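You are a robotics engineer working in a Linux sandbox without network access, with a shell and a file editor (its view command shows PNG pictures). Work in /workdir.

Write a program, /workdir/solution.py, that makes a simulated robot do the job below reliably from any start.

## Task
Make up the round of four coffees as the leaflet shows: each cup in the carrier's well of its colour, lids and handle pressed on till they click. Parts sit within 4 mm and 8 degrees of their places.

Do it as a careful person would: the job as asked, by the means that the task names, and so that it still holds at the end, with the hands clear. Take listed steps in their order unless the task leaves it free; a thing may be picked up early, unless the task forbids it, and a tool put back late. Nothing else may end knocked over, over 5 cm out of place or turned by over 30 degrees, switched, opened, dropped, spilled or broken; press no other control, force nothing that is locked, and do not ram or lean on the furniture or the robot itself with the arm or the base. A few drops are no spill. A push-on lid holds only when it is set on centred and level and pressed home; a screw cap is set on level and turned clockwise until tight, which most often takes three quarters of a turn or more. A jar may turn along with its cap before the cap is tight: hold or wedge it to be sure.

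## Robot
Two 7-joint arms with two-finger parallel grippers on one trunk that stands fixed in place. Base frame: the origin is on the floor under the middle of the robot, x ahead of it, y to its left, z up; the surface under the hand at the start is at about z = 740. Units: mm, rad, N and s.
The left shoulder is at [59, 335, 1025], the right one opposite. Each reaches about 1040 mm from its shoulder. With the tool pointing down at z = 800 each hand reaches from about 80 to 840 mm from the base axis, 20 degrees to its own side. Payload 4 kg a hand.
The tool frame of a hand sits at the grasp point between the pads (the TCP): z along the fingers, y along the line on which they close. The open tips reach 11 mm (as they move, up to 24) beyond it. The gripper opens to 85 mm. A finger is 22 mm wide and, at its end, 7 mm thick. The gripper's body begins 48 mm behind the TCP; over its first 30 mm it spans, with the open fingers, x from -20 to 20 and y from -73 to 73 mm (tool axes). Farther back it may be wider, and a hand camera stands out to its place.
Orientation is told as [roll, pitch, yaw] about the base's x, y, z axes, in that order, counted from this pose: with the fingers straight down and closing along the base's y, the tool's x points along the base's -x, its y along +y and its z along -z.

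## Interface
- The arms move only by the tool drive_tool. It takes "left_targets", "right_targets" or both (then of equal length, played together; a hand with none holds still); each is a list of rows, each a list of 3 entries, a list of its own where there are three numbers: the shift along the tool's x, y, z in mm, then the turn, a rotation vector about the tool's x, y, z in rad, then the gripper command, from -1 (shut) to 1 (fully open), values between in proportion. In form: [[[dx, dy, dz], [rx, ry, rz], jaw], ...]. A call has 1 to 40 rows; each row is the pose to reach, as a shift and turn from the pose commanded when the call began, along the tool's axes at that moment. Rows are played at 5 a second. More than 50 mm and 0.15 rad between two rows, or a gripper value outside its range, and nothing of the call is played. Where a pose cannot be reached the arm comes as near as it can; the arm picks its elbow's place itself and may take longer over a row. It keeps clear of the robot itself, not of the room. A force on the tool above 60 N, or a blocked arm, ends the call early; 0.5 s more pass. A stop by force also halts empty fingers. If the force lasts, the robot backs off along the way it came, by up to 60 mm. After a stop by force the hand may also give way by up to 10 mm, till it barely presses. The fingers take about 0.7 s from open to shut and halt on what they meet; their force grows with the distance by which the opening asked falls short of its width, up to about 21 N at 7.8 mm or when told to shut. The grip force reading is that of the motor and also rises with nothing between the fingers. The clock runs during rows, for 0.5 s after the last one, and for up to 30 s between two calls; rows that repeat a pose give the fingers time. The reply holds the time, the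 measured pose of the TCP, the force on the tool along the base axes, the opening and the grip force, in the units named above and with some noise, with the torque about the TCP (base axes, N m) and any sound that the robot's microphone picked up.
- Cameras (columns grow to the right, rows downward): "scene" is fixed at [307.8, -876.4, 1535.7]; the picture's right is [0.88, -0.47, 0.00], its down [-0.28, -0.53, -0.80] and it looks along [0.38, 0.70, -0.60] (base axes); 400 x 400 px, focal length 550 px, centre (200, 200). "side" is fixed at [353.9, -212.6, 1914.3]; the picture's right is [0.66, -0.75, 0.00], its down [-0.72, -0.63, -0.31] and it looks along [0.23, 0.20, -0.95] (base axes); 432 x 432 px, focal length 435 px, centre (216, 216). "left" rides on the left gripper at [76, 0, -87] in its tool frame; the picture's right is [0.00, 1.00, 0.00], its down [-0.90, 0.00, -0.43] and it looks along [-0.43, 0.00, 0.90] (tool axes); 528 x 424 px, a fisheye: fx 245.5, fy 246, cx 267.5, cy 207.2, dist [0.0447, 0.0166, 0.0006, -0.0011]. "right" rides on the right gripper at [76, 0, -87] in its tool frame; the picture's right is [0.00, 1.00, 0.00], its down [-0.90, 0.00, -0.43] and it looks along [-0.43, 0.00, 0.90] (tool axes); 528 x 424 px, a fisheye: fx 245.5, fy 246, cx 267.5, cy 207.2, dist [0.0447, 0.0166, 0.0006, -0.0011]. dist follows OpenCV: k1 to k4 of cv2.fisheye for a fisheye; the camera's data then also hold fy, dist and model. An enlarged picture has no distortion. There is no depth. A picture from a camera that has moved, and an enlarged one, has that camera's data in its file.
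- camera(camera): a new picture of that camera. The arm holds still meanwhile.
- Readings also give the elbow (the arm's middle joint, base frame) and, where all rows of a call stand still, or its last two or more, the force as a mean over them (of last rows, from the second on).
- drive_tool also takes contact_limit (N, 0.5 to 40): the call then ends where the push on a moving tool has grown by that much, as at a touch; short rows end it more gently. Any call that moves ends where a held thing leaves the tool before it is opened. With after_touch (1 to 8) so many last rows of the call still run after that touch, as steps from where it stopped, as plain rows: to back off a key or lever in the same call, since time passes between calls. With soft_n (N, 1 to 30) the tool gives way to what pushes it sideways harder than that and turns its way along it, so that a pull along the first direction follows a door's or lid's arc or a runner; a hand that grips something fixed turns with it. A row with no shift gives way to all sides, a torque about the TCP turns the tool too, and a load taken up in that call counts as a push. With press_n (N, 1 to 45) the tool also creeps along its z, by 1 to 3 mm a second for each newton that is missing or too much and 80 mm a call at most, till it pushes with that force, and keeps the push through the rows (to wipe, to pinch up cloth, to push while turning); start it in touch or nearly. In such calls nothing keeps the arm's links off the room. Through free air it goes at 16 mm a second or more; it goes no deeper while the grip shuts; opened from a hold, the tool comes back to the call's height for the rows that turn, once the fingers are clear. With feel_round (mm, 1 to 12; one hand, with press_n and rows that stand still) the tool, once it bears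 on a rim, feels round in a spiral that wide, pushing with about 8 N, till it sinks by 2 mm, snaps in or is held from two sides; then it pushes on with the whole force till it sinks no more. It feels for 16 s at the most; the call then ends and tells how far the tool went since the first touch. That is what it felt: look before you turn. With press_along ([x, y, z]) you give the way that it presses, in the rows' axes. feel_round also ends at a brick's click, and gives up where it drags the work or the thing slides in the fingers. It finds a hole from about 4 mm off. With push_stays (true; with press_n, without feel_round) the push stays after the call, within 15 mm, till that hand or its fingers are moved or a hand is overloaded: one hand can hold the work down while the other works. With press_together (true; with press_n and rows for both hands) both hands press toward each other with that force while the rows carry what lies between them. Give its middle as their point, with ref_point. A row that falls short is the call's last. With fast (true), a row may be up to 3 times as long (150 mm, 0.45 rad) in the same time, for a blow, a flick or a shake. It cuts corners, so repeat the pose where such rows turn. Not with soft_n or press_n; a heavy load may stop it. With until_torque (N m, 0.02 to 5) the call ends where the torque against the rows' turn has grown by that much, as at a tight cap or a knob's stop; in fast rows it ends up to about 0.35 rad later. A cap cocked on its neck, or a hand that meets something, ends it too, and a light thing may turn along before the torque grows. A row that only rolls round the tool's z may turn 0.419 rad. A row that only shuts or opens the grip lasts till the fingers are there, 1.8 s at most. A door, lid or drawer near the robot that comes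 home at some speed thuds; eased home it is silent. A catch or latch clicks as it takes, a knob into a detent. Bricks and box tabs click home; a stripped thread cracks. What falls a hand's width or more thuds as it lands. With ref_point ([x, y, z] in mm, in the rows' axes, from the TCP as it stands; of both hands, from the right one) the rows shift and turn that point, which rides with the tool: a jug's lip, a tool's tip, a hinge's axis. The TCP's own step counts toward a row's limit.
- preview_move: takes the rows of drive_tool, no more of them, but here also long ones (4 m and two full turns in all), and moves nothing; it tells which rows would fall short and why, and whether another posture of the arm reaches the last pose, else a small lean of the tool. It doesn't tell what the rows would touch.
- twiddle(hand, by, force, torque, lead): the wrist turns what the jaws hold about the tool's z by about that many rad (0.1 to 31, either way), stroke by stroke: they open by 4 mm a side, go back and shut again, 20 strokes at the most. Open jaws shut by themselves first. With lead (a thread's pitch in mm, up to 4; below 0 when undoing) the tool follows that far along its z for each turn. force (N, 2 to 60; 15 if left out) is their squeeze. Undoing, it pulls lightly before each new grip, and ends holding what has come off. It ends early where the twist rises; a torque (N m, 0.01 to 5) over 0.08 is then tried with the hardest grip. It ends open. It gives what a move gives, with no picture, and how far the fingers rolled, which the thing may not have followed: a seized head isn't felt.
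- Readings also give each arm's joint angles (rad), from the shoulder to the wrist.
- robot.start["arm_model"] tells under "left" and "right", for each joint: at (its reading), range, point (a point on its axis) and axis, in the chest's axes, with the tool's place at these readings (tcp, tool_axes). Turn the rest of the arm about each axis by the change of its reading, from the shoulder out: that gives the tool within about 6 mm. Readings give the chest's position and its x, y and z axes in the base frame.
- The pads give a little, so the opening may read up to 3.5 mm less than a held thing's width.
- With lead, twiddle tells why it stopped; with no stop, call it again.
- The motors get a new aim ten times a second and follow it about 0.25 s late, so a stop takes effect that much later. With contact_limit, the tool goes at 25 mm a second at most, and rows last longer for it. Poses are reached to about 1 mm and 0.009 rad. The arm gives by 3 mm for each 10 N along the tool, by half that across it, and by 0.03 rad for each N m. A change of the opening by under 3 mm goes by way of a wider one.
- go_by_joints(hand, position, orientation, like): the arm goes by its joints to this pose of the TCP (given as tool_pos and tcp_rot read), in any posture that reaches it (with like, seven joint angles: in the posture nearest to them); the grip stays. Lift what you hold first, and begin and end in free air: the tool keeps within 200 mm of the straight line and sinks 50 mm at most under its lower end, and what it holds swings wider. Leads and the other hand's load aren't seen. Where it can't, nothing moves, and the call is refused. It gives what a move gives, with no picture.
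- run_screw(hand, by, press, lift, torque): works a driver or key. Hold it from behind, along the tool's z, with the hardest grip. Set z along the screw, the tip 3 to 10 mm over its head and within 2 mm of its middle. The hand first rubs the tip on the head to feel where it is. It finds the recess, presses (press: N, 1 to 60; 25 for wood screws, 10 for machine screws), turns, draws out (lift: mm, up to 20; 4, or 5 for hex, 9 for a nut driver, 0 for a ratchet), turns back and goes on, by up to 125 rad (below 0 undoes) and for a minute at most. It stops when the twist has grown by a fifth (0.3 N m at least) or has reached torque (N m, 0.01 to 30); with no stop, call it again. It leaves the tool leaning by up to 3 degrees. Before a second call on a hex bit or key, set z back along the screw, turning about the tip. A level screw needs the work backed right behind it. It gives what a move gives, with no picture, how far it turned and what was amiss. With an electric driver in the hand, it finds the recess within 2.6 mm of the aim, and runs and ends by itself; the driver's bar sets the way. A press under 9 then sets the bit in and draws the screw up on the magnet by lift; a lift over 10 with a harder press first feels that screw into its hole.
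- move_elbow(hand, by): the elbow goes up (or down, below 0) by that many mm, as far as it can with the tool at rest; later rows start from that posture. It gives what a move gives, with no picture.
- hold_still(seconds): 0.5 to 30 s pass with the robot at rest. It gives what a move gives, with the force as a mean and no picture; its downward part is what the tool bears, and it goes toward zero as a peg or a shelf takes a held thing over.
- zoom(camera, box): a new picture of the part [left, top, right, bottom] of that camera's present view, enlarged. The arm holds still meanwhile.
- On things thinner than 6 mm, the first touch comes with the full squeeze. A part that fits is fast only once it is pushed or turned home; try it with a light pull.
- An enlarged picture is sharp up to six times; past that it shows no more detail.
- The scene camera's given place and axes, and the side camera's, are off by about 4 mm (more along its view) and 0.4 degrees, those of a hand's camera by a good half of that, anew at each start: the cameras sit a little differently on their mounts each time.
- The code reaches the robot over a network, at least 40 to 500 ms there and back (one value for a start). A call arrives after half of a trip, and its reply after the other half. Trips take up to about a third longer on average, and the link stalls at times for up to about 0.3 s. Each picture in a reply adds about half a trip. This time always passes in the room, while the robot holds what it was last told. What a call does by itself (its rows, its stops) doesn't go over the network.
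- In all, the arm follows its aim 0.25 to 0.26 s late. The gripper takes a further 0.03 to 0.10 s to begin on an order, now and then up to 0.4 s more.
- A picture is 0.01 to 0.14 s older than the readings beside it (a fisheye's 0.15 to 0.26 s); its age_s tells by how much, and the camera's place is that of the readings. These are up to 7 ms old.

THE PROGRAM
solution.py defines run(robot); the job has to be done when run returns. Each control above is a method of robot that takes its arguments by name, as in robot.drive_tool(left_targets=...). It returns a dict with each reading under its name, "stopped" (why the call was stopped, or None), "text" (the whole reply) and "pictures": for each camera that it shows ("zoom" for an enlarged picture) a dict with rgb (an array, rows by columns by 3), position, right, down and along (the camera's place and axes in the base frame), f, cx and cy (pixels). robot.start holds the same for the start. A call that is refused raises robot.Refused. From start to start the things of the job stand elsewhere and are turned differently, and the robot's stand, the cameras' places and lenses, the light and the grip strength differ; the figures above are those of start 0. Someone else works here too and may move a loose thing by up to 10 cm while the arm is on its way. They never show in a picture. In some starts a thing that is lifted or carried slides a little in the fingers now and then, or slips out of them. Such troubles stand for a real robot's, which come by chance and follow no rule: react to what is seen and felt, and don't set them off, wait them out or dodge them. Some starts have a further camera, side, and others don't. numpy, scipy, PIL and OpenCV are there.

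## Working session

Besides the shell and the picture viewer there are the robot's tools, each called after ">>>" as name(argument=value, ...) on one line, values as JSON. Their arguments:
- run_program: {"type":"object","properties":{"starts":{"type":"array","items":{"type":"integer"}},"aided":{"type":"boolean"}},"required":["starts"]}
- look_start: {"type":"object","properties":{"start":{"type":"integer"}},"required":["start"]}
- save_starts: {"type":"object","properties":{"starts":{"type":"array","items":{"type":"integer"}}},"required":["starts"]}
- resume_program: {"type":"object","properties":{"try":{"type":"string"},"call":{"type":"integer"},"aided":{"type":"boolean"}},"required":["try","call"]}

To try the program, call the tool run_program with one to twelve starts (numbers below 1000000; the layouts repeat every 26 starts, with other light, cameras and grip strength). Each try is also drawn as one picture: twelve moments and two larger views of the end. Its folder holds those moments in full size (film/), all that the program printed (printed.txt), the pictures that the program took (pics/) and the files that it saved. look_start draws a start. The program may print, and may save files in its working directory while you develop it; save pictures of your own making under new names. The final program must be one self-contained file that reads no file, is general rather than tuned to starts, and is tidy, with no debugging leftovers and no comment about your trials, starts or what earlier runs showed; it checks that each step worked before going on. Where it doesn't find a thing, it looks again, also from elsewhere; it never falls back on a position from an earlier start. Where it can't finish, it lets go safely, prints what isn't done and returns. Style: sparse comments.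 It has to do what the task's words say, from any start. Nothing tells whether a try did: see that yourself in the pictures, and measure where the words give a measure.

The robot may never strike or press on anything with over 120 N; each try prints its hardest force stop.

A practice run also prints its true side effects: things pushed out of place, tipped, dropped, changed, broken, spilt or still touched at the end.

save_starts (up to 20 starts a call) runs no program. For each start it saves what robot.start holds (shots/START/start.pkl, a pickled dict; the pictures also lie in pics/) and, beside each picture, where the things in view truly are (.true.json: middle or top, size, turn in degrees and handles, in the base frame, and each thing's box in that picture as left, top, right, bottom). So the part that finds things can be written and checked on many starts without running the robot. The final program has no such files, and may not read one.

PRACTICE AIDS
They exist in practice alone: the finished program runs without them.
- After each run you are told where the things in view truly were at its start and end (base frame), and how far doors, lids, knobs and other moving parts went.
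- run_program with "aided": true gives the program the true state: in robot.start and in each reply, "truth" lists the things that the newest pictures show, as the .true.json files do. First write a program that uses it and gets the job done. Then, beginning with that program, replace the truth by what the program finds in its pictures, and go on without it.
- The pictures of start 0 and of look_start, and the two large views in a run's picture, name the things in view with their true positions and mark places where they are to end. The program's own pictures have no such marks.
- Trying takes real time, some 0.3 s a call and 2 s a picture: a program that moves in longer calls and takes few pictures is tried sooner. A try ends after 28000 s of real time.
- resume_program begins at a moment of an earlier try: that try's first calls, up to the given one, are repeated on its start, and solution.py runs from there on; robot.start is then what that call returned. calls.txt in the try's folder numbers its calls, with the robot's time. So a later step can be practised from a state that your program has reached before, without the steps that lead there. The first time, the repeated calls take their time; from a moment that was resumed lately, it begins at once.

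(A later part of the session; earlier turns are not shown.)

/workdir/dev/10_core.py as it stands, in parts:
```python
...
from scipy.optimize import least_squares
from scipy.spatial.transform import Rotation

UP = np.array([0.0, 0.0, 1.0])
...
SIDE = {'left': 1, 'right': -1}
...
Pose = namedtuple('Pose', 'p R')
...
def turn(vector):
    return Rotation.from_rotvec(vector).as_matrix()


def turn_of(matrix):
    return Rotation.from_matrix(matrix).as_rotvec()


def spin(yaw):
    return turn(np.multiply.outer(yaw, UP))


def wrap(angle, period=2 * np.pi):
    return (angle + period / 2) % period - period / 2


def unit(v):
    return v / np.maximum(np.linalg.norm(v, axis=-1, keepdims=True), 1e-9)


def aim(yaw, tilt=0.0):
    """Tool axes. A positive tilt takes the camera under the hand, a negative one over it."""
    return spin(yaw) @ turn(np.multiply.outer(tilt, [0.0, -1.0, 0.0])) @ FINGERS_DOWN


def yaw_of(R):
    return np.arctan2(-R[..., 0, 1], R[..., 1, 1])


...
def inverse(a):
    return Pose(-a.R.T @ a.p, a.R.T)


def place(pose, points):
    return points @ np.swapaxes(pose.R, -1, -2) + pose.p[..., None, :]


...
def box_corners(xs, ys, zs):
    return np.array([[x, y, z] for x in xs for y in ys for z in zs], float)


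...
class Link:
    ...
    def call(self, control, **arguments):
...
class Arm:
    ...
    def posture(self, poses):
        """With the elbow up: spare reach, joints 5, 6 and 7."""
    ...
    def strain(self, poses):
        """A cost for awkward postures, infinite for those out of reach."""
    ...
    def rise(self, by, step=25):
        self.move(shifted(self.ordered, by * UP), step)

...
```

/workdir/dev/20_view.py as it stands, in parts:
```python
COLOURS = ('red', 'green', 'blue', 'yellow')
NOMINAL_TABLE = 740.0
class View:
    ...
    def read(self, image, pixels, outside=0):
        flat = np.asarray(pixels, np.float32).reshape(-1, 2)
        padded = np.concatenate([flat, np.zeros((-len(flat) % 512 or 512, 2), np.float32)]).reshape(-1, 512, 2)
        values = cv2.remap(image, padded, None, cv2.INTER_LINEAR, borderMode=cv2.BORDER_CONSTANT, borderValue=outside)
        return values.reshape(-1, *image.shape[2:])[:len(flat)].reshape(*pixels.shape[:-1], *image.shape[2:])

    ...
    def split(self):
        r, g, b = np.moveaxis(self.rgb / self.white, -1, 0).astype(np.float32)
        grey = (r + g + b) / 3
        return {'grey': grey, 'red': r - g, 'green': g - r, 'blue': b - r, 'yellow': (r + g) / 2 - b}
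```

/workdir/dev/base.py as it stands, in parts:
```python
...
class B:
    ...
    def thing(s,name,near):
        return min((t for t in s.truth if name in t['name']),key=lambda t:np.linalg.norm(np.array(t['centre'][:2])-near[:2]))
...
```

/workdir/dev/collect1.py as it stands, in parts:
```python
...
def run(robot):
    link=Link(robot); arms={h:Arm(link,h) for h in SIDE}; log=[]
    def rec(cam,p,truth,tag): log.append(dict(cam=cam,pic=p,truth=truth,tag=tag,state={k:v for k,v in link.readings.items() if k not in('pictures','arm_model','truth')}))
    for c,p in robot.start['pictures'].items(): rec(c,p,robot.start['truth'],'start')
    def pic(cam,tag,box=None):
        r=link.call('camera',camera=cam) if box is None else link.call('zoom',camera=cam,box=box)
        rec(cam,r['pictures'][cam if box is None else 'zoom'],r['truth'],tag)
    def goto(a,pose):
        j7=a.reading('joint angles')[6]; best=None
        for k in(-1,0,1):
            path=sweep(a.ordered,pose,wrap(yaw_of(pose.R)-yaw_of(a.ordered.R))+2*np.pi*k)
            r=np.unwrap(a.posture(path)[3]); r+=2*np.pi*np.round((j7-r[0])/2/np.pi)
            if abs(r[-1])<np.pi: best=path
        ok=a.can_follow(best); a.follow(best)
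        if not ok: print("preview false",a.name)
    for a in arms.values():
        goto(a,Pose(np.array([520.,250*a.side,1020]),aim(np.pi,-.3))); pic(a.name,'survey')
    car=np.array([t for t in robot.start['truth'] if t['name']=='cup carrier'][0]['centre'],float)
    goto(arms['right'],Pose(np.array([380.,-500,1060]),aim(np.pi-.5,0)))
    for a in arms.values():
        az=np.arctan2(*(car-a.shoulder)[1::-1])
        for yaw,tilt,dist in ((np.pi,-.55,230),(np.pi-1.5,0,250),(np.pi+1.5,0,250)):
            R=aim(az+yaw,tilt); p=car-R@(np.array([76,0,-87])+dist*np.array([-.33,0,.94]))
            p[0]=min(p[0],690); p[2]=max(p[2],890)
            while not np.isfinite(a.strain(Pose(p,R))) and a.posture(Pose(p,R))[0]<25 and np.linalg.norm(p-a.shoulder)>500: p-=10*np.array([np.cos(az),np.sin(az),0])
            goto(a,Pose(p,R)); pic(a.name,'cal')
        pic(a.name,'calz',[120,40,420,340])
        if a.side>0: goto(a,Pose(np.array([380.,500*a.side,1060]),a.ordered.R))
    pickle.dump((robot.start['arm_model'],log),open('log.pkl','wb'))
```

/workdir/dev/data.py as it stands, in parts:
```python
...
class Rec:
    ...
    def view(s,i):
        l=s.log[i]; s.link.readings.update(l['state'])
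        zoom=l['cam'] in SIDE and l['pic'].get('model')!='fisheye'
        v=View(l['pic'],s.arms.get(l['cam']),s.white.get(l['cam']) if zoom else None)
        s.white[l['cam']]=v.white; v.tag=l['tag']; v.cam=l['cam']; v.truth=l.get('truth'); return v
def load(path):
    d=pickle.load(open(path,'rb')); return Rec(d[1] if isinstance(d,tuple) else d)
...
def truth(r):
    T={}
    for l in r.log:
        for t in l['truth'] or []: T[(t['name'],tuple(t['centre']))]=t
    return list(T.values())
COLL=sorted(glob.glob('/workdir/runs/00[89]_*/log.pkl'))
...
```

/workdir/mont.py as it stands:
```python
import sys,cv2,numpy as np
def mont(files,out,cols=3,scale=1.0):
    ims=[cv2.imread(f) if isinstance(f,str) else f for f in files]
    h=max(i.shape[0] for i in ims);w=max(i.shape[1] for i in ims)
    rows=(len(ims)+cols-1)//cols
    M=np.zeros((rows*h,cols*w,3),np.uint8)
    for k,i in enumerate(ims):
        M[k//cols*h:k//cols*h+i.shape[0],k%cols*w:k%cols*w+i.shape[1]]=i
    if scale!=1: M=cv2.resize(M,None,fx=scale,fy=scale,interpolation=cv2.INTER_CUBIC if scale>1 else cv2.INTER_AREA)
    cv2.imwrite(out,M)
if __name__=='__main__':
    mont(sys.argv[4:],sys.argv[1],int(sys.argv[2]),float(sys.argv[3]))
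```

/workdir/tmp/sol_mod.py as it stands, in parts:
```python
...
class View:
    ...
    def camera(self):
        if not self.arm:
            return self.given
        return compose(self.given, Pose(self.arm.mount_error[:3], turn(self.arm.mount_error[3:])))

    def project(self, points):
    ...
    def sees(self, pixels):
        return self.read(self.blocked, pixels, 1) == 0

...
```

View /workdir/tmp/a.png

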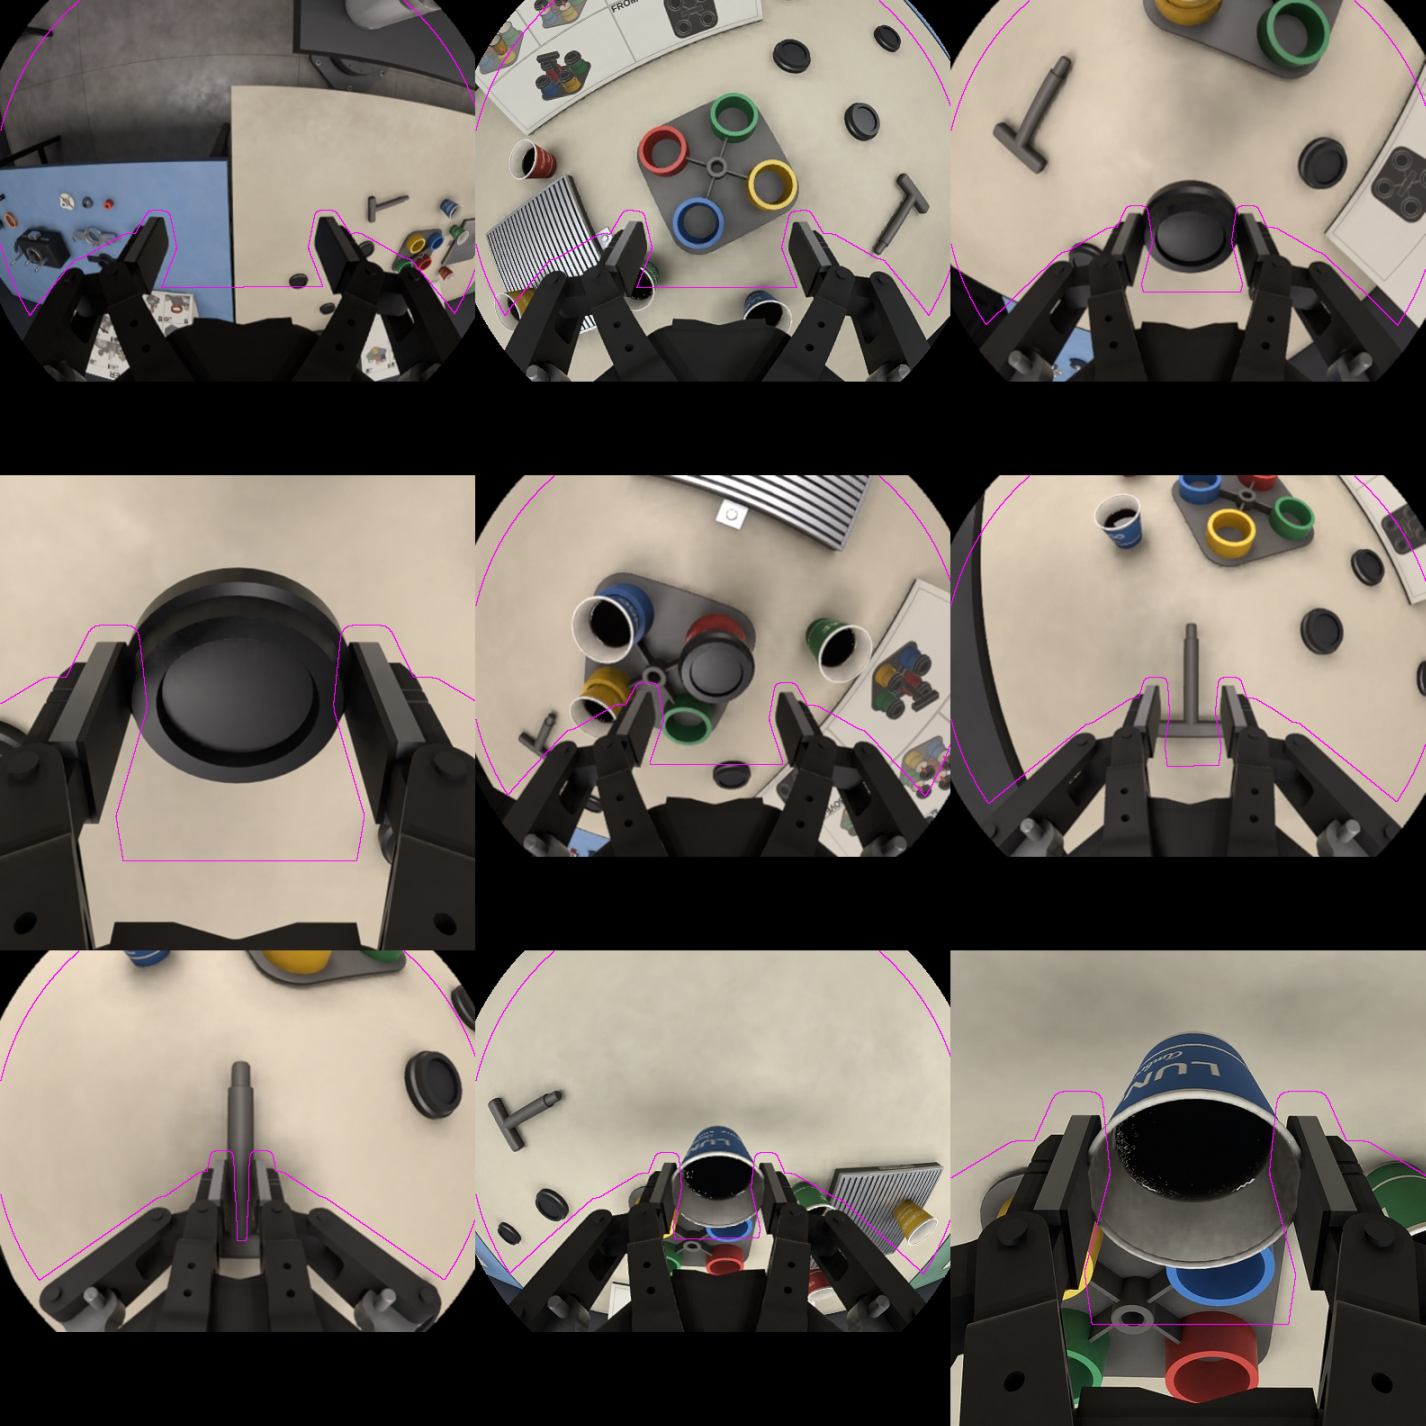

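```bash
cd /workdir && export PYTHONPATH=dev:$PYTHONPATH && python3 - <<'E'
from data import *
ims=[]
for f in COLL:
    r=load(f); T=truth(r)
    row=[]
    for i,l in enumerate(r.log):
        if l['cam'] not in SIDE or l['tag']=='start': continue
        v=r.view(i)
        for t in T:
            if 'cup' in t['name'] and 'carrier' not in t['name']:
                c=np.array([*t['centre'][:2],t['foot_top_z'][1]-15]); px=v.project(c); d=np.linalg.norm(c-v.camera.p)
                if v.sees(px[None])[0] and d<330:
                    h=50*v.data['f']/d
                    im=cv2.warpAffine(v.rgb.astype(np.uint8),np.array([[80/h,0,80-px[0]*80/h],[0,80/h,80-px[1]*80/h]]),(160,160),flags=cv2.INTER_CUBIC)
                    row.append(im[...,::-1])
    row=row[:10]; ims+=row+[np.zeros((160,160,3),np.uint8)]*(10-len(row))
mont(ims,'tmp/a.png',10,1)
E
```

```text
(no output)
```

View /workdir/tmp/a.png

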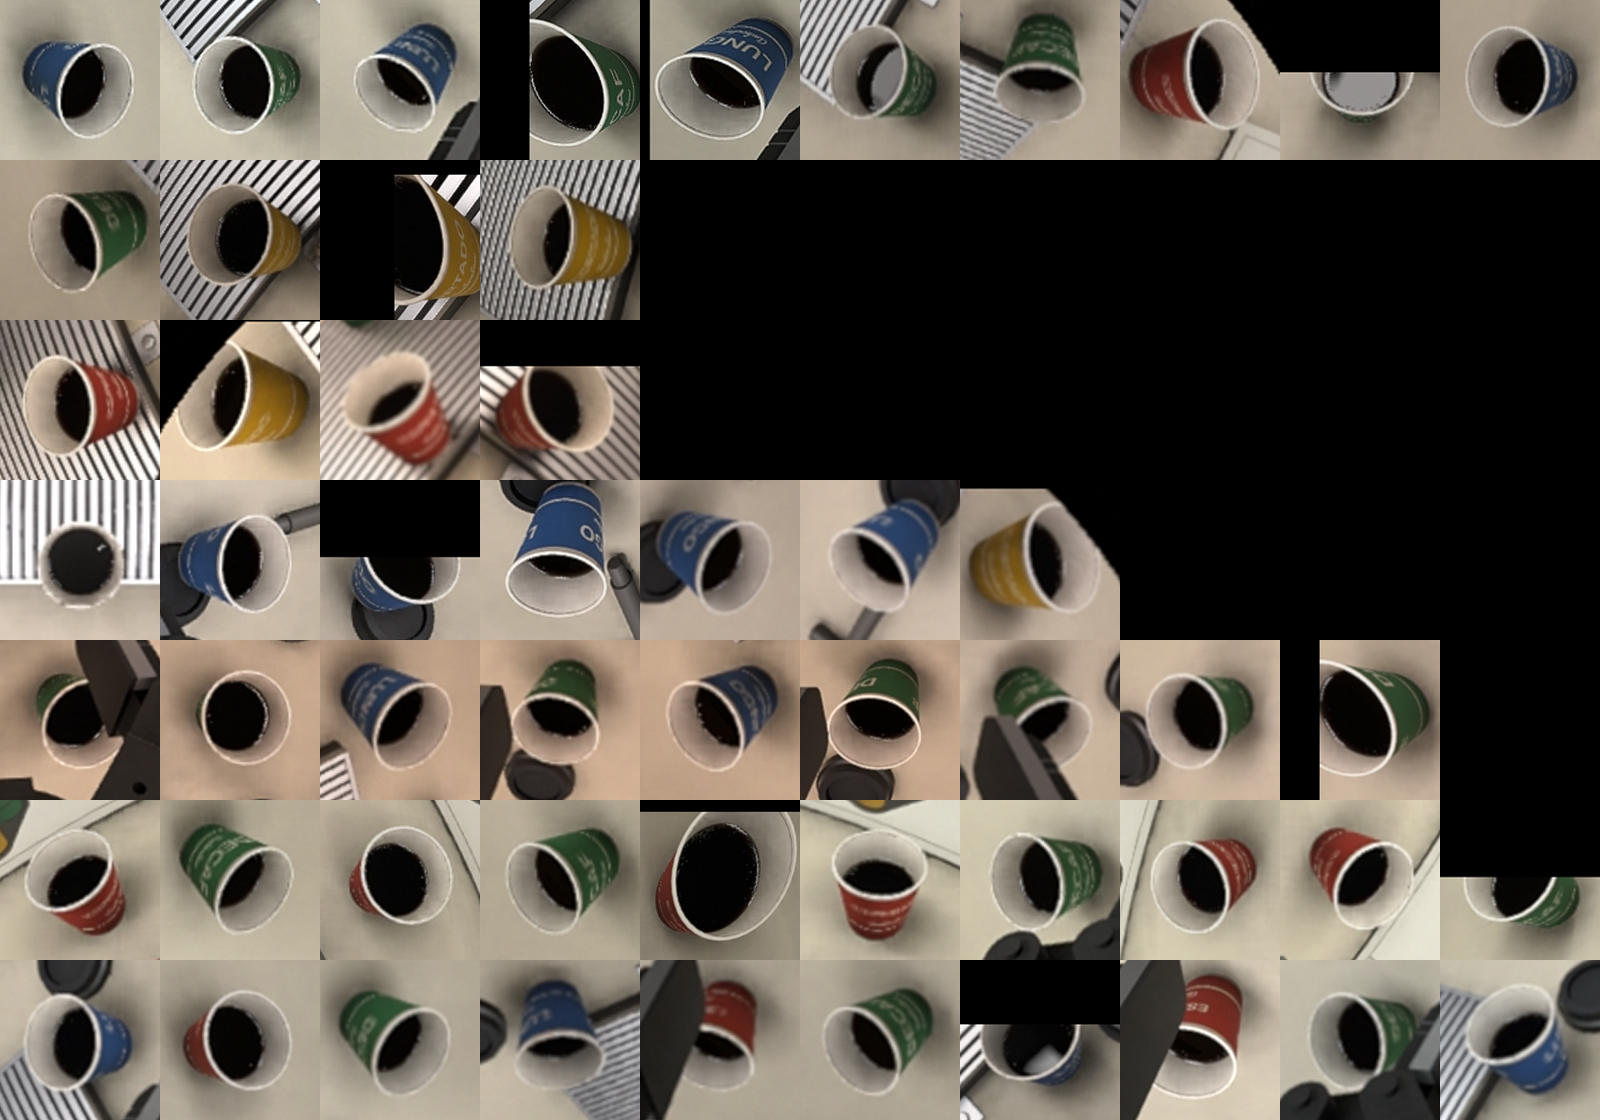

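```bash
cd /workdir && export PYTHONPATH=dev:$PYTHONPATH && sed -i 's/^from scipy.spatial.transform import Rotation/from scipy.spatial import ConvexHull\nfrom scipy.spatial.transform import Rotation/' dev/10_core.py && cat > dev/22_things.py <<'E'


Edge = namedtuple('Edge', 'points outward channel profile')


def circle(radius, z=0.0, count=32, at=(0, 0)):
    angles = np.linspace(0, 2 * np.pi, count, endpoint=False)
    return np.stack([at[0] + radius * np.cos(angles), at[1] + radius * np.sin(angles), np.full(count, z)], 1)


def lathe(*profile, at=(0, 0)):
    return np.concatenate([circle(radius, z, at=at) for radius, z in profile])


def facing_out(points, tangents, centre, eye):
    across = unit(np.cross(tangents, points - eye))
    return across * np.sign(((points - centre) * across).sum(1, keepdims=True))


def ring_edge(radius, z, eye, at=(0, 0)):
    points, centre = circle(radius, z, 48, at), np.array([*at, z])
    return points, facing_out(points, np.cross(UP, points - centre), centre, eye)


class Solid:
    """A convex piece of a thing."""

    def __init__(self, points):
        self.points, self.centre = points, points.mean(0)
        self.radius = np.linalg.norm(points - self.centre, axis=1).max()
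        self.planes = np.unique(ConvexHull(points).equations.round(4), axis=0)

    def distance(self, points):
        return (points @ self.planes[:, :3].T + self.planes[:, 3]).max(-1)

    def overlaps(self, points, eye, behind=False):
        """Which points it hides from the eye; with behind, also those that it lies behind."""
        start = self.planes[:, :3] @ eye + self.planes[:, 3] + 0.3
        rate = (points - eye) @ self.planes[:, :3].T + 1e-9
        enter = np.where(rate < 0, -start / rate, 0).max(-1)
        leave = np.where(rate > 0, -start / rate, 9 if behind else 1).min(-1)
        return enter < leave

    def outline(self, eye, spacing=2.5):
        axes = np.linalg.svd((self.centre - eye)[None])[2]
        local = (self.points - eye) @ axes.T
        corners = self.points[cv2.convexHull(np.float32(1000 * local[:, 1:] / local[:, :1]), returnPoints=False)[:, 0]]
        sides = np.roll(corners, -1, axis=0) - corners
        ends = np.cumsum(np.linalg.norm(np.cross(sides, axes[0]), axis=1))
        at = np.interp(np.arange(spacing / 2, ends[-1], spacing), [0, *ends], np.arange(len(ends) + 1))
        side = at.astype(int)
        points = corners[side] + (at - side)[:, None] * sides[side]
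        return points, facing_out(points, sides[side], self.centre, eye)


class Thing:
    """Something on the table. Its shape is given in its own frame, with z along its axis."""
    solids = []

    def __init__(self, name, pose=None):
        self.name, self.pose = name, pose

    def silhouette(self, eye, solids):
        parts = []
        for solid in solids:
            points, outward = solid.outline(eye)
            free = np.ones(len(points), bool)
            for other in self.solids:
                if other is not solid:
                    free &= ~other.overlaps(points + 1.5 * outward, eye, behind=True)
            parts.append((points[free], outward[free]))
        return [np.concatenate(part) for part in zip(*parts)]

    def edges(self, eye):
        return [Edge(*self.silhouette(eye, self.solids), 'grey', 'rise')]

    def hides(self, points, eye, behind=False):
        back = inverse(self.pose)
        points, eye = place(back, points), back.R @ eye + back.p
        return np.any([solid.overlaps(points, eye, behind) for solid in self.solids], axis=0)


class Carrier(Thing):
    """Origin on the table, under the socket; the handle's bar belongs along x."""
    WELLS = dict(zip(COLOURS, 45.5 * np.array([(-1, 1), (1, 1), (-1, -1), (1, -1)])))
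    FLOOR, WELL_TOP, SOCKET_TOP = 6.8, 31.0, 26.5
    plate = Solid(np.concatenate([lathe((30, 0), (30, 6.8), at=at / 45.5 * 54) for at in WELLS.values()]))
    wells = {colour: Solid(lathe((27.2, 6.8), (27.2, 31), at=at)) for colour, at in WELLS.items()}
    solids = [plate, Solid(lathe((11.5, 6.8), (11.5, 26.5))), *wells.values()]

    def edges(self, eye):
        edges = [Edge(*self.silhouette(eye, [self.plate]), 'grey', 'rise')]
        for colour, well in self.wells.items():
            edges.append(Edge(*well.outline(eye), colour, 'fall'))
            edges.append(Edge(*ring_edge(22.2, self.WELL_TOP, eye, self.WELLS[colour]), 'bright', 'rise'))
        return edges


class Cup(Thing):
    """Origin in the middle of the rim."""
    HEIGHT = 54.0
    solids = [Solid(lathe((18.3, -54), (24.5, -1)))]

    def __init__(self, colour, pose=None):
        super().__init__(f'{colour} cup', pose)
        self.colour = colour

    def edges(self, eye):
        points, outward = self.solids[0].outline(eye)
        wall = points[:, 2] < -6
        return [Edge(*ring_edge(24.4, -0.8, eye), 'grey', 'ridge'), Edge(points[wall], outward[wall], self.colour, 'fall')]


class Lid(Thing):
    """Origin in the middle of the skirt's lower edge."""
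    HEIGHT = 16.0
    solids = [Solid(lathe((28.5, 0), (28.5, 8))), Solid(lathe((25.5, 8), (24.5, 16)))]


class Handle(Thing):
    """Origin at the pin's tip; the bar lies along x."""
    LENGTH = 121.0
    solids = [Solid(lathe((5, 0), (6, 1.5), (6, 16))), Solid(lathe((8, 16), (8, 105))),
              Solid(np.concatenate([box_corners((-38 + a, 38 - a), (-8 + b, 8 - b), (105 + c, 121 - c))
                                    for a, b, c in ((0, 3, 3), (3, 0, 3), (3, 3, 0), (1.2, 1.2, 1.2))]))]
E
cat > dev/24_fit.py <<'E'


Match = namedtuple('Match', 'view points pixels normals scales weights')
Fit = namedtuple('Fit', 'pose support count')


def trace(view, points, outward, edge, reach):
    """Looks across an expected edge, by up to reach, for the real one."""
    at = view.project(points)
    normals = view.project(points + outward) - at
    scales = np.linalg.norm(normals, axis=1) + 1e-6
    normals /= scales[:, None]
    gap = int(np.clip(round(np.median(scales) * (3.2 if edge.profile == 'ridge' else 1.2)), 3, 12))
    spans = np.maximum(reach * scales, 1.8)
    count = int(2 * min(spans.max(), 60)) + 1
    steps = 0.5 * np.arange(-count - gap, count + gap + 1)
    line = view.read(view.channels[edge.channel], at[:, None] + normals[:, None] * steps[:, None])
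    line = cv2.GaussianBlur(line, (0, 0), 1.0 + 0.12 * gap, sigmaY=0.01)
    inside, middle, outside = line[:, :-2 * gap], line[:, gap:-gap], line[:, 2 * gap:]
    if edge.profile == 'ridge':
        response = 1.5 * (middle - np.maximum(inside, outside)) + 0.15 * abs(inside - outside)
    else:
        response = (outside - inside) * (1 if edge.profile == 'rise' else -1)
    steps = steps[gap:-gap]
    peaks = (response[:, 1:-1] >= response[:, :-2]) & (response[:, 1:-1] > response[:, 2:])
    liking = np.where(peaks, response[:, 1:-1], 0) * np.maximum(1 - 0.8 * (steps[1:-1] / spans[:, None]) ** 2, 0)
    best, rows = liking.argmax(1) + 1, np.arange(len(at))
    before, peak, after = (response[rows, best + k] for k in (-1, 0, 1))
    offsets = steps[best] + np.clip(0.25 * (after - before) / (2 * peak - before - after + 1e-9), -0.5, 0.5)
    weights = np.clip(liking.max(1) / 0.1 - 0.3, 0, 1)
    seen = view.sees(at - 2 * normals) & view.sees(at + 2 * normals)
    return at + offsets[:, None] * normals, normals, scales, weights, seen


def match(thing, pose, view, reach, others=()):
    eye = view.camera.p
    found = []
    for edge in thing.edges((eye - pose.p) @ pose.R):
        points, outward = place(pose, edge.points), edge.outward @ pose.R.T
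        if len(points):
            *traced, seen = trace(view, points, outward, edge, reach)
            for other in others:
                seen &= ~other.hides(points + outward, eye, behind=isinstance(thing, (Lid, Handle)))
            found.append([column[seen] for column in (edge.points, *traced)])
    return Match(view, *(np.concatenate(column) for column in zip(*found)))


def misses(found, pose):
    """Distances between the expected and the real edges, in units of what is usual."""
    pixels = ((found.view.project(place(pose, found.points)) - found.pixels) * found.normals).sum(1)
    return pixels / np.hypot(0.3, 0.2 * found.scales)


def softened(found, pose, width):
    error = misses(found, pose) / width
    return found.weights * np.sign(error) * np.sqrt(np.log1p(error ** 2))


def moved(pose, change):
    return Pose(pose.p + change[:3], turn(change[3:]) @ pose.R)


def fit(thing, guess, views, leeway, reach=6, others=()):
    """Lays a thing's edges onto those in the views. leeway: how far it may shift (3) and turn (3)."""
    freedoms = np.diag(leeway) if np.ndim(leeway) == 1 else leeway
    freedoms = freedoms[np.any(freedoms, axis=1)]
    amounts = np.zeros(len(freedoms))
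    for span in (reach, reach, reach / 2, 2, 1.5):
        matches = [match(thing, moved(guess, amounts @ freedoms), view, span, others) for view in views]

        def residuals(amounts):
            pose = moved(guess, amounts @ freedoms)
            return np.concatenate([amounts, *(softened(found, pose, span / 1.5) for found in matches)])

        amounts = least_squares(residuals, amounts, method='lm', max_nfev=60, xtol=1e-3, ftol=1e-3).x
    pose = moved(guess, amounts @ freedoms)
    good = np.concatenate([found.weights * (abs(misses(found, pose)) < 2.5) for found in matches])
    return Fit(pose, good.sum() / max(len(good), 1), len(good))


def calibrate(arm, carrier, views, others):
    """Finds how the hand's camera really sits, from views of the carrier from several sides."""
    spread = np.array([2.5, 2.5, 3, 0.005, 0.005, 0.005, 20, 20, 2, 0.2])
    guess = Pose(np.array([*carrier.pose.p[:2], NOMINAL_TABLE]), carrier.pose.R)

    def apply(amounts):
        values = amounts * spread
        arm.mount_error = values[:6]
        return moved(guess, np.array([*values[6:9], 0, 0, values[9]]))

    amounts = np.zeros(len(spread))
    for span in (7, 5, 3, 2, 1.5):
        pose = apply(amounts)
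        matches = [match(carrier, pose, view, span, others) for view in views]

        def residuals(amounts):
            pose = apply(amounts)
            return np.concatenate([3 * amounts, *(softened(found, pose, span / 1.5) for found in matches)])

        amounts = least_squares(residuals, amounts, method='lm', max_nfev=150, xtol=1e-3, ftol=1e-4).x
    pose = apply(amounts)
    return Fit(pose, min(np.mean(found.weights * (abs(misses(found, pose)) < 2.5)) for found in matches), len(views))
E
python3 - <<'E'
s=open('/workdir/dev/20_view.py').read()
s=s.replace("return {'grey': grey, 'red'","return {'grey': grey, 'bright': np.max([r, g, b], axis=0), 'red'")
open('/workdir/dev/20_view.py','w').write(s)
E
cat >> dev/data.py <<'E'
def things_of(T):
    out=[]
    for t in T:
        c=np.array(t['centre'],float); z0,z1=t['foot_top_z']; y=np.radians(t['yaw']); n=t['name']
        if n=='cup carrier': out.append(Carrier('carrier',Pose(np.array([*c[:2],z0]),spin(y))))
        elif 'espresso cup' in n: out.append(Cup(n.split()[0],Pose(np.array([*c[:2],c[2]+27]),np.eye(3))))
        elif 'lid' in n: out.append(Lid('lid',Pose(np.array([*c[:2],c[2]-8]),np.eye(3))))
        elif 'handle' in n:
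            R=spin(y)@turn([np.pi/2,0,0]) if t['tilt']>45 else spin(y)
            out.append(Handle('handle',Pose(c-60.5*R[:,2],R)))
    return out
def draw(v,thing,pose,others=(),size=400,half=None):
    c=v.project(pose.p+pose.R@np.mean([s.centre for s in thing.solids],0)); f=match(thing,pose,v,1.5,others)
    px=v.project(place(pose,f.points))
    h=half or (np.abs(px-c).max()*1.3 if len(px) else 50); k=size/2/h
    im=cv2.warpAffine(v.rgb.astype(np.uint8),np.array([[k,0,size/2-c[0]*k],[0,k,size/2-c[1]*k]]),(size,size),flags=cv2.INTER_CUBIC)[...,::-1].copy()
    e=misses(f,pose)
    for p,w,m in zip(px,f.weights,e):
        cv2.circle(im,tuple((((p-c)*k+size/2)*8).round().astype(int)),9,(0,255,0) if w>.5 and abs(m)<2.5 else (255,0,255),-1,cv2.LINE_AA,3)
    return im
E
cat > tmp/t.py <<'E'
from data import *
import time
ims=[]; CAL={}
for f in COLL:
    r=load(f); T=things_of(truth(r)); car=[t for t in T if isinstance(t,Carrier)][0]; oth=[t for t in T if t is not car]
    for h in SIDE:
        vs=[r.view(i) for i,l in enumerate(r.log) if l['cam']==h and l['tag'] in('cal','calz')]
        t0=time.time(); F=calibrate(r.arms[h],car,vs[:3],oth)
        print(f[14:-8],h,r.arms[h].mount_error*[1,1,1,57.3,57.3,57.3],'car',F.pose.p-car.pose.p,round(np.degrees(wrap(yaw_of(F.pose.R)-yaw_of(car.pose.R))),2),round(F.support,2),round(time.time()-t0,1),end=' ')
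        Z=fit(car,F.pose,vs[3:],[5,5,5,0,0,.1],3,oth); print('zoom',Z.pose.p-F.pose.p)
        CAL[f,h]=r.arms[h].mount_error.copy()
        if len(ims)<8: ims+=[draw(v,car,F.pose,oth) for v in vs]
pickle.dump(CAL,open('tmp/cal.pkl','wb'))
mont(ims,'tmp/a.png',4,1)
E
python3 tmp/t.py
```

```text
008_start0 left [-1.48 -1.04 -1.37  0.07  0.01  0.02] car [0.37 0.42 0.77] -0.56 0.75 0.6 zoom [ 0.05 -0.62 -0.07]
008_start0 right [-0.05  1.77  2.53 -0.15 -0.06 -0.02] car [ 0.71 -0.48  0.33] -0.31 0.77 0.5 zoom [ 0.33 -0.06  0.04]
008_start13 left [ 0.61 -0.31  2.83 -0.07 -0.21  0.02] car [ 0.37 -0.24 -0.41] -0.15 0.76 0.5 zoom [-0.35 -0.03  0.46]
008_start13 right [ 1.86  0.56  2.79  0.08 -0.42  0.23] car [-1.37 -0.44 -1.03] -0.37 0.74 0.4 zoom [ 0.7  -0.87  0.71]
009_start11 left [ 1.38 -1.83  7.04  0.04 -0.22 -0.01] car [ 0.33  0.36 -0.06] -0.28 0.78 0.5 zoom [ 0.09 -0.19  0.28]
009_start11 right [ 3.52 -1.82 -1.44  0.07  0.04  0.01] car [ 1.19  0.87 -0.2 ] -0.16 0.78 0.5 zoom [-0.93  0.82 -0.01]
009_start15 left [-0.97  0.22  1.78  0.21  0.01 -0.05] car [-0.81 -0.04 -0.63] -0.88 0.75 0.5 zoom [ 0.2  -0.04  0.98]
009_start15 right [-0.45  0.56  1.79  0.08 -0.02  0.  ] car [-0.06  0.72 -0.18] -0.72 0.78 0.4 zoom [ 0.22 -0.1   0.5 ]
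009_start3 left [ 0.67  1.77  2.28 -0.15  0.04 -0.01] car [ 0.02  0.28 -0.15] 0.11 0.77 0.5 zoom [ 0.16 -0.19  1.39]
009_start3 right [ 0.76 -0.25  4.43  0.17 -0.16  0.07] car [-0.98  0.81 -2.6 ] -0.27 0.77 0.5 zoom [0.04 0.03 0.7 ]
009_start6 left [ 0.08 -0.09  2.82 -0.01  0.23  0.1 ] car [ 0.12  0.51 -0.87] 0.1 0.77 0.5 zoom [ 0.07 -0.37  0.38]
009_start6 right [ 0.35  0.54  1.7   0.04 -0.18 -0.06] car [ 0.23  1.09 -0.85] 0.2 0.78 0.5 zoom [0.31 0.18 0.38]
009_start8 left [ 1.58 -0.42  2.6   0.23  0.13  0.01] car [ 0.68  0.66 -0.75] 0.45 0.78 0.4 zoom [-0.05 -0.23  0.52]
009_start8 right [ 0.53  2.62 -1.43 -0.1   0.01 -0.02] car [-0.39 -1.17  3.1 ] 0.63 0.78 0.4 zoom [1.38 0.29 0.96]
```

View /workdir/tmp/a.png

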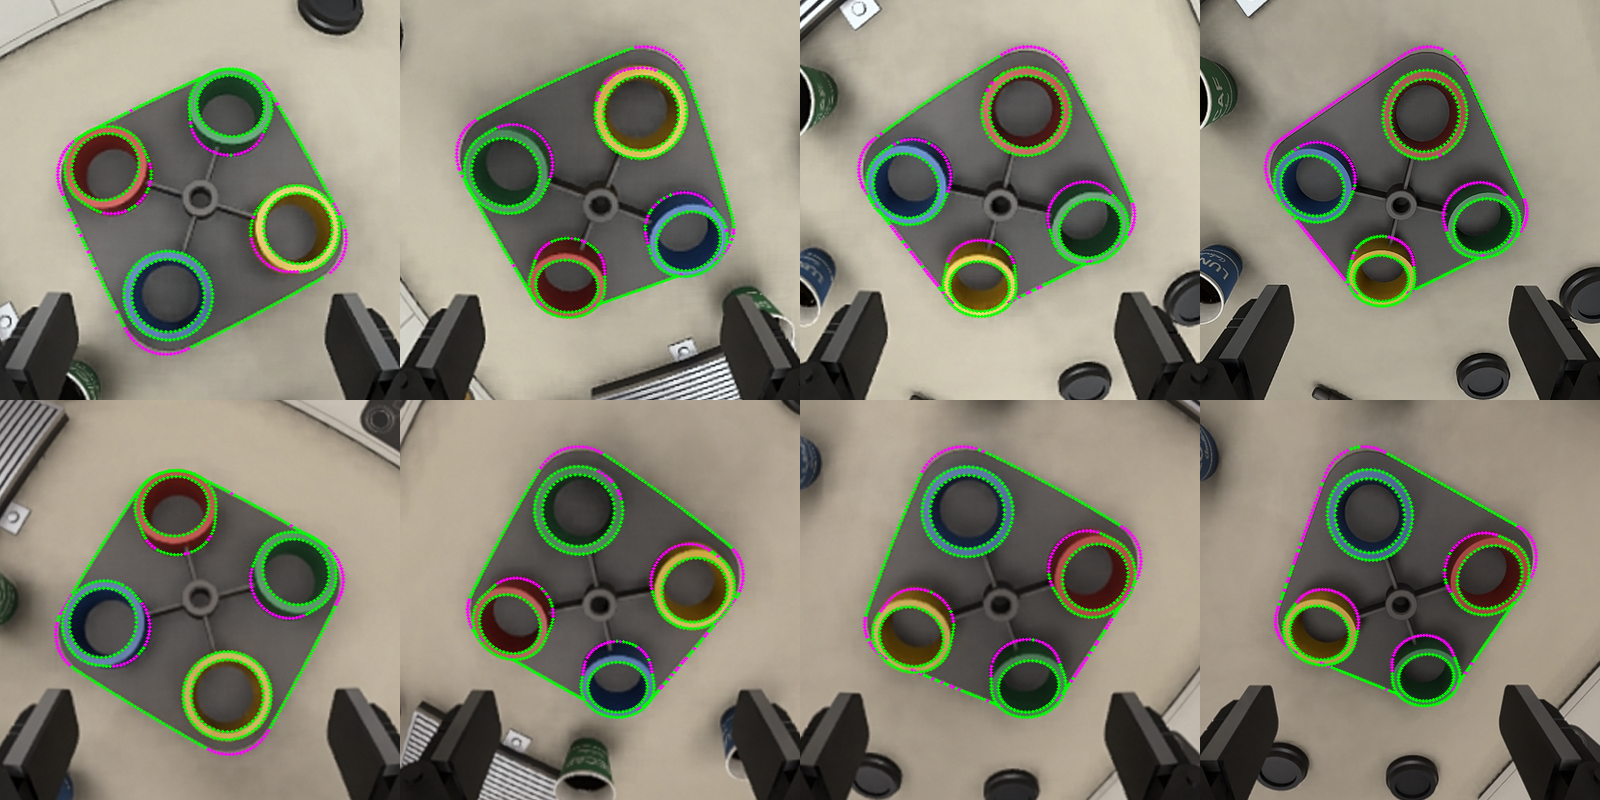

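```bash
cd /workdir && export PYTHONPATH=dev:$PYTHONPATH && cat > tmp/b.py <<'E'
from data import *
import time
CAL=pickle.load(open('tmp/cal.pkl','rb'))
# parametric circles: (name, radius, z, centre offsets, channel, profile)
N=['pitch','ro','ri','top','rb','floor','half','rc','so','si','stop','ox','oy','bias']
x0=np.array([45.5,27.2,22.2,31,25,6.8,84,36,11.5,6.3,26.5,0,0,0])
sg=np.array([(-1,1),(1,1),(-1,-1),(1,-1)])
def geo(x):
    d=dict(zip(N,x)); G=[]
    for c,s in zip(COLOURS,sg):
        at=s*d['pitch']
        G+=[('ro',circle(d['ro'],d['top'],40,at),at,c,'fall'),('ri',circle(d['ri'],d['top'],40,at),at,'bright','rise'),('rb',circle(d['rb'],d['floor'],40,at),at,c,'fall')]
        a=np.arctan2(s[1],s[0])+np.linspace(-.75,.75,14); at=s*(d['half']-d['rc'])
        G+=[('rc',np.c_[at+d['rc']*np.c_[np.cos(a),np.sin(a)],np.full(14,d['floor'])],at,'grey','rise')]
    for k in range(4):
        P=np.c_[np.full(20,d['half']),np.linspace(-42,42,20),np.full(20,d['floor'])]@spin(k*np.pi/2).T
        G+=[('half',P,None,'grey','rise')]
    G+=[('so',circle(d['so'],d['stop'],24),np.zeros(2),'grey','fall'),('si',circle(d['si'],d['stop'],24),np.zeros(2),'grey','rise')]
    return G
S_=[]
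for f in COLL:
    r=load(f); T=things_of(truth(r)); car=[t for t in T if isinstance(t,Carrier)][0]; oth=[t for t in T if t is not car]
    V=[r.view(i) for i,l in enumerate(r.log) if l['tag'] in('cal','calz')]
    for h in SIDE:
        vs=[v for v in V if v.cam==h]; print(f[14:-8],h,'cam moved',vs[3].given.p-vs[2].given.p,np.degrees(turn_of(vs[2].tool.R.T@vs[3].tool.R)),[round(v.data['age_s'],2) for v in vs],vs[0].data['f'],vs[0].data['cx'])
    S_.append((f,r,car,oth,V))
FOC=int(sys.argv[1])
def unpack(X):
    x=X[:len(N)]; out=[]
    for k,(f,r,car,oth,V) in enumerate(S_):
        y=X[len(N)+k*17:][:17]
        r.arms['left'].mount_error=y[:6]*[1,1,1,.002,.002,.002]; r.arms['right'].mount_error=y[6:12]*[1,1,1,.002,.002,.002]
        out.append((moved(car.pose,np.array([y[12],y[13],0,0,0,y[14]*.01])),dict(left=y[15],right=y[16])))
    return x,out
X=np.r_[x0,np.concatenate([np.r_[CAL[s[0],'left']/[1,1,1,.002,.002,.002],CAL[s[0],'right']/[1,1,1,.002,.002,.002],np.zeros(5)] for s in S_])]
for span in (3,2,1.5):
    x,poses=unpack(X); G=geo(x); M=[]
    for (f,r,car,oth,V),(pose,_) in zip(S_,poses):
        m=[]; car.keep=car.pose
        for v in V:
            eye=(v.camera.p-pose.p)@pose.R; cols=[]
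            for name,P,at,ch,prof in G:
                if at is None: t=np.tile(P[1]-P[0],(len(P),1)); c=np.zeros(3)
                else: c=np.array([*at,P[0,2]]); t=np.cross(UP,P-c)
                o=facing_out(P,t,c,eye); rad=unit((P-c)*[1,1,0]); front=((eye-P)*rad).sum(1)/np.linalg.norm(eye-P,axis=1)
                ok=np.ones(len(P),bool)
                if name=='ro': ok=front<-.05
                if name=='rb': ok=front>.25
                if name in('rc','half'):
                    ok=front<0
                if name in('rc','half','so','si'):
                    for w in Carrier.wells.values(): ok&=~w.overlaps(P+1.5*o,eye)&~w.overlaps(P-2*o,eye)
                if name=='so': ok&=front>.1
                W=place(pose,P); px,n,sc,w,seen=trace(v,W,o@pose.R.T,Edge(P,o,ch,prof),span)
                for t in oth: seen&=~t.hides(W,v.camera.p)
                cols.append((px,n,sc,w*ok*seen,np.full(len(P),name),np.full(len(P),1. if prof=='rise' else -1.)))
            m.append([np.concatenate(c) for c in zip(*cols)])
        M.append(m)
    def res(X,raw=False):
        x,poses=unpack(X); P=np.concatenate([g[1] for g in geo(x)]); out=[]; d=dict(zip(N,x))
        for (f,r,car,oth,V),(pose,foc),m in zip(S_,poses,M):
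            W=place(pose,P)
            for v,(px,n,sc,w,nm,pol) in zip(V,m):
                q=v.project(W); 
                c=np.array([v.data['cx'],v.data['cy']]); q=c+(q-c)*(1+FOC*.002*foc[v.cam])+[d['ox'],d['oy']]
                e=((q-px)*n).sum(1)+d['bias']*pol
                if raw: out.append((v,e,sc,w,nm))
                else: e=e/np.hypot(.3,.2*sc); out.append(w*np.sign(e)*np.sqrt(np.log1p(e**2)))
        return out if raw else np.concatenate(out+[X[len(N):]*.3])
    X=least_squares(res,X,method='lm',max_nfev=900,xtol=1e-4,ftol=1e-4).x
print(dict(zip(N,X.round(2).tolist())),(res(X)**2).sum())
print(X[len(N):].reshape(-1,17))
R=res(X,True)
for nm in np.unique(R[0][4]):
    e=np.concatenate([(e/sc)[(w>.5)&(n==nm)] for v,e,sc,w,n in R]); print(nm,len(e),np.median(e).round(2),np.median(abs(e)).round(2))
print(np.array([np.median(abs(e[w>.5])) for v,e,sc,w,n in R]).reshape(-1,8))
E
time python3 tmp/b.py 0; time python3 tmp/b.py 1 | tail -24
```

```text
008_start0 left cam moved [0.1 0.  0. ] [0. 0. 0.] [0.18, 0.16, 0.17, 0.16] 245.5 267.5
008_start0 right cam moved [0.1 0.1 0. ] [0. 0. 0.] [0.19, 0.18, 0.18, 0.18] 245.5 267.5
008_start13 left cam moved [ 0.3 -0.2  0. ] [0. 0. 0.] [0.2, 0.21, 0.19, 0.21] 245.5 267.5
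008_start13 right cam moved [ 0.2 -0.4  0.1] [0. 0. 0.] [0.24, 0.24, 0.25, 0.22] 245.5 267.5
009_start11 left cam moved [0. 0. 0.] [0. 0. 0.] [0.23, 0.22, 0.2, 0.22] 245.5 267.5
009_start11 right cam moved [ 0.1  0.1 -0.1] [0. 0. 0.] [0.25, 0.23, 0.23, 0.24] 245.5 267.5
009_start15 left cam moved [0.1 0.1 0. ] [0. 0. 0.] [0.2, 0.19, 0.19, 0.19] 245.5 267.5
009_start15 right cam moved [ 0.1 -0.1  0. ] [0. 0. 0.] [0.22, 0.23, 0.23, 0.21] 245.5 267.5
009_start3 left cam moved [-0.1 -0.1  1.1] [0. 0. 0.] [0.21, 0.2, 0.22, 0.22] 245.5 267.5
009_start3 right cam moved [0.  0.1 0. ] [0. 0. 0.] [0.18, 0.2, 0.2, 0.21] 245.5 267.5
009_start6 left cam moved [0. 0. 0.] [0. 0. 0.] [0.24, 0.24, 0.24, 0.23] 245.5 267.5
009_start6 right cam moved [0.1 0.1 0. ] [0. 0. 0.] [0.2, 0.2, 0.19, 0.19] 245.5 267.5
009_start8 left cam moved [ 0.  -0.1  0.1] [0. 0. 0.] [0.19, 0.19, 0.2, 0.18] 245.5 267.5
009_start8 right cam moved [ 0.  -0.2  0.2] [0. 0. 0.] [0.2, 0.21, 0.21, 0.21] 245.5 267.5
{'pitch': 45.16, 'ro': 26.95, 'ri': 22.01, 'top': 30.53, 'rb': 27.54, 'floor': 6.01, 'half': 82.83, 'rc': 34.3, 'so': 11.16, 'si': 6.77, 'stop': 25.88, 'ox': -0.6, 'oy': -0.75, 'bias': -0.14} 11130.197671832284
[[-1.32 -1.87  2.02  1.35 -0.07 -7.11 -1.38  0.35  5.54 -1.73  1.42 -4.61  0.57 -0.27  0.46  0.    0.  ]
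 [ 2.28 -0.35  5.25  1.41 -6.32  5.41  1.21 -0.26  4.87  1.56 -4.08  5.37 -1.1  -0.72 -1.64  0.    0.  ]
 [ 2.08 -3.07  9.82 -0.05 -5.13  3.32  3.42 -1.16  1.69  2.68 -1.54  4.53  0.4   0.48 -1.2   0.    0.  ]
 [-0.44 -0.88  4.25  2.85 -2.38 -0.34 -1.54  0.02  4.84  1.58  0.53  2.34 -0.23  0.5  -1.61  0.    0.  ]
 [ 0.73 -0.16  5.7  -3.08 -1.32 -0.2   0.37 -0.36  5.53  1.43 -1.13 -1.85 -0.89  0.8   0.1   0.    0.  ]
 [ 0.16 -0.58  4.56  1.01 -0.44  4.36  0.51  0.39  3.78  1.53 -3.86  3.98  0.1   0.97 -0.59  0.    0.  ]
 [ 1.3  -0.28  5.05  4.1   0.57 -0.47 -1.5   0.53  5.27 -0.22  1.12  1.48  0.54  0.59  0.84  0.    0.  ]]
half 3704 -0.01 0.19
rb 510 0.03 0.19
rc 1540 0.03 0.22
ri 8618 0.0 0.16
ro 5154 0.01 0.16
si 1316 0.0 0.2
so 423 -0.0 0.22
[[0.16 0.78 0.18 0.14 0.25 0.11 0.14 0.15]
 [0.62 0.24 0.19 0.13 0.2  0.12 0.56 0.14]
 [0.14 0.13 0.1  0.13 0.15 0.72 0.51 0.57]
 [0.21 0.9  0.18 0.2  0.12 0.21 0.12 0.15]
 [0.52 0.3  0.14 0.34 1.09 0.15 0.15 0.13]
 [0.14 0.43 0.1  0.16 0.24 0.15 0.09 0.26]
 [0.19 0.19 0.18 0.12 0.11 0.81 1.07 1.45]]
009_start8 left cam moved [ 0.  -0.1  0.1] [0. 0. 0.] [0.19, 0.19, 0.2, 0.18] 245.5 267.5
009_start8 right cam moved [ 0.  -0.2  0.2] [0. 0. 0.] [0.2, 0.21, 0.21, 0.21] 245.5 267.5
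{'pitch': 45.11, 'ro': 26.95, 'ri': 21.96, 'top': 30.59, 'rb': 27.59, 'floor': 6.14, 'half': 82.72, 'rc': 34.23, 'so': 11.19, 'si': 6.72, 'stop': 25.92, 'ox': -0.65, 'oy': -0.8, 'bias': -0.11} 9981.69804085285
[[-1.21 -1.93  3.88  1.35 -0.38 -7.16 -1.39  0.34  4.9  -1.67  1.33 -4.58  0.55 -0.28  0.45 -3.39  1.63]
 [ 2.4  -0.41  1.94  1.32 -6.61  5.47  1.27 -0.1   4.19  1.94 -4.36  5.88 -1.13 -0.72 -1.74  6.37  1.7 ]
 [ 1.8  -3.06 10.62  0.06 -4.43  1.18  4.35  0.1   5.37  5.65 -3.47  1.72  0.38  0.47 -0.74 -1.33 -5.06]
 [-0.41 -0.76  2.61  3.16 -2.69  0.39 -1.4   0.03  6.97  1.79  0.07  3.03 -0.23  0.53 -1.77  3.45 -3.88]
 [ 0.86  0.24  7.47 -2.09 -1.64  0.    1.3   0.09  9.35  2.71 -3.29 -2.25 -0.89  0.76  0.06 -3.23 -6.71]
 [ 0.15 -0.53  3.73  1.19 -0.57  4.34  0.61  0.36  6.67  1.7  -4.25  3.88  0.09  0.99 -0.59  1.98 -5.29]
 [ 1.53 -0.21  7.68  4.51 -0.11  0.47  3.19 -1.16  1.16 -0.64 -6.02  0.99  0.58  0.61  0.63 -4.9   7.99]]
half 3542 -0.0 0.17
rb 531 0.02 0.19
rc 1409 0.03 0.19
ri 8458 0.0 0.16
ro 5019 0.01 0.15
si 1312 0.0 0.2
so 413 -0.01 0.21
[[0.16 0.76 0.18 0.14 0.23 0.12 0.14 0.15]
 [0.62 0.33 0.14 0.15 0.2  0.12 0.54 0.13]
 [0.14 0.12 0.1  0.12 0.17 0.73 0.42 0.43]
 [0.19 0.89 0.17 0.2  0.12 0.19 0.11 0.13]
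 [0.51 0.27 0.12 0.27 0.86 0.16 0.17 0.15]
 [0.13 0.43 0.1  0.15 0.22 0.14 0.09 0.22]
 [0.18 0.16 0.19 0.13 1.05 1.36 0.52 0.17]]
real	1m37.967s
user	0m56.960s
sys	0m39.990s

real	3m35.919s
user	1m34.951s
sys	1m49.917s
```

```bash
cd /workdir && python3 - <<'E'
s=open('dev/collect1.py').read()
a=s.index("    for a in arms.values():\n        goto(a,Pose(np.array([520.")
s=s[:a]+'''    car=np.array([t for t in robot.start['truth'] if t['name']=='cup carrier'][0]['centre'],float)
    for a in arms.values():
        az=np.arctan2(*(car-a.shoulder)[1::-1])
        for yaw,tilt,dist in ((np.pi,-.3,380),(np.pi,-.55,230),(np.pi-1.5,0,220),(np.pi+1.5,0,330),(np.pi+.5,.1,210)):
            R=aim(az+yaw,tilt); p=car-R@(np.array([76,0,-87])+dist*np.array([-.33,0,.94]))
            p[0]=min(p[0],690); p[2]=max(p[2],850)
            while not np.isfinite(a.strain(Pose(p,R))) and a.posture(Pose(p,R))[0]<25 and np.linalg.norm(p-a.shoulder)>500: p-=10*np.array([np.cos(az),np.sin(az),0])
            goto(a,Pose(p,R)); pic(a.name,'early'); link.call('hold_still',seconds=1.0); pic(a.name,'cal'); pic(a.name,'calz',[120,40,420,340])
        if a.side>0: a.rise(100); goto(a,Pose(np.array([380.,500*a.side,1060]),a.ordered.R))
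    pickle.dump((robot.start['arm_model'],log),open('log.pkl','wb'))
'''
open('dev/collect2.py','w').write(s)
E
cat dev/10_core.py dev/collect2.py > solution.py
```

```text
(no output)
```

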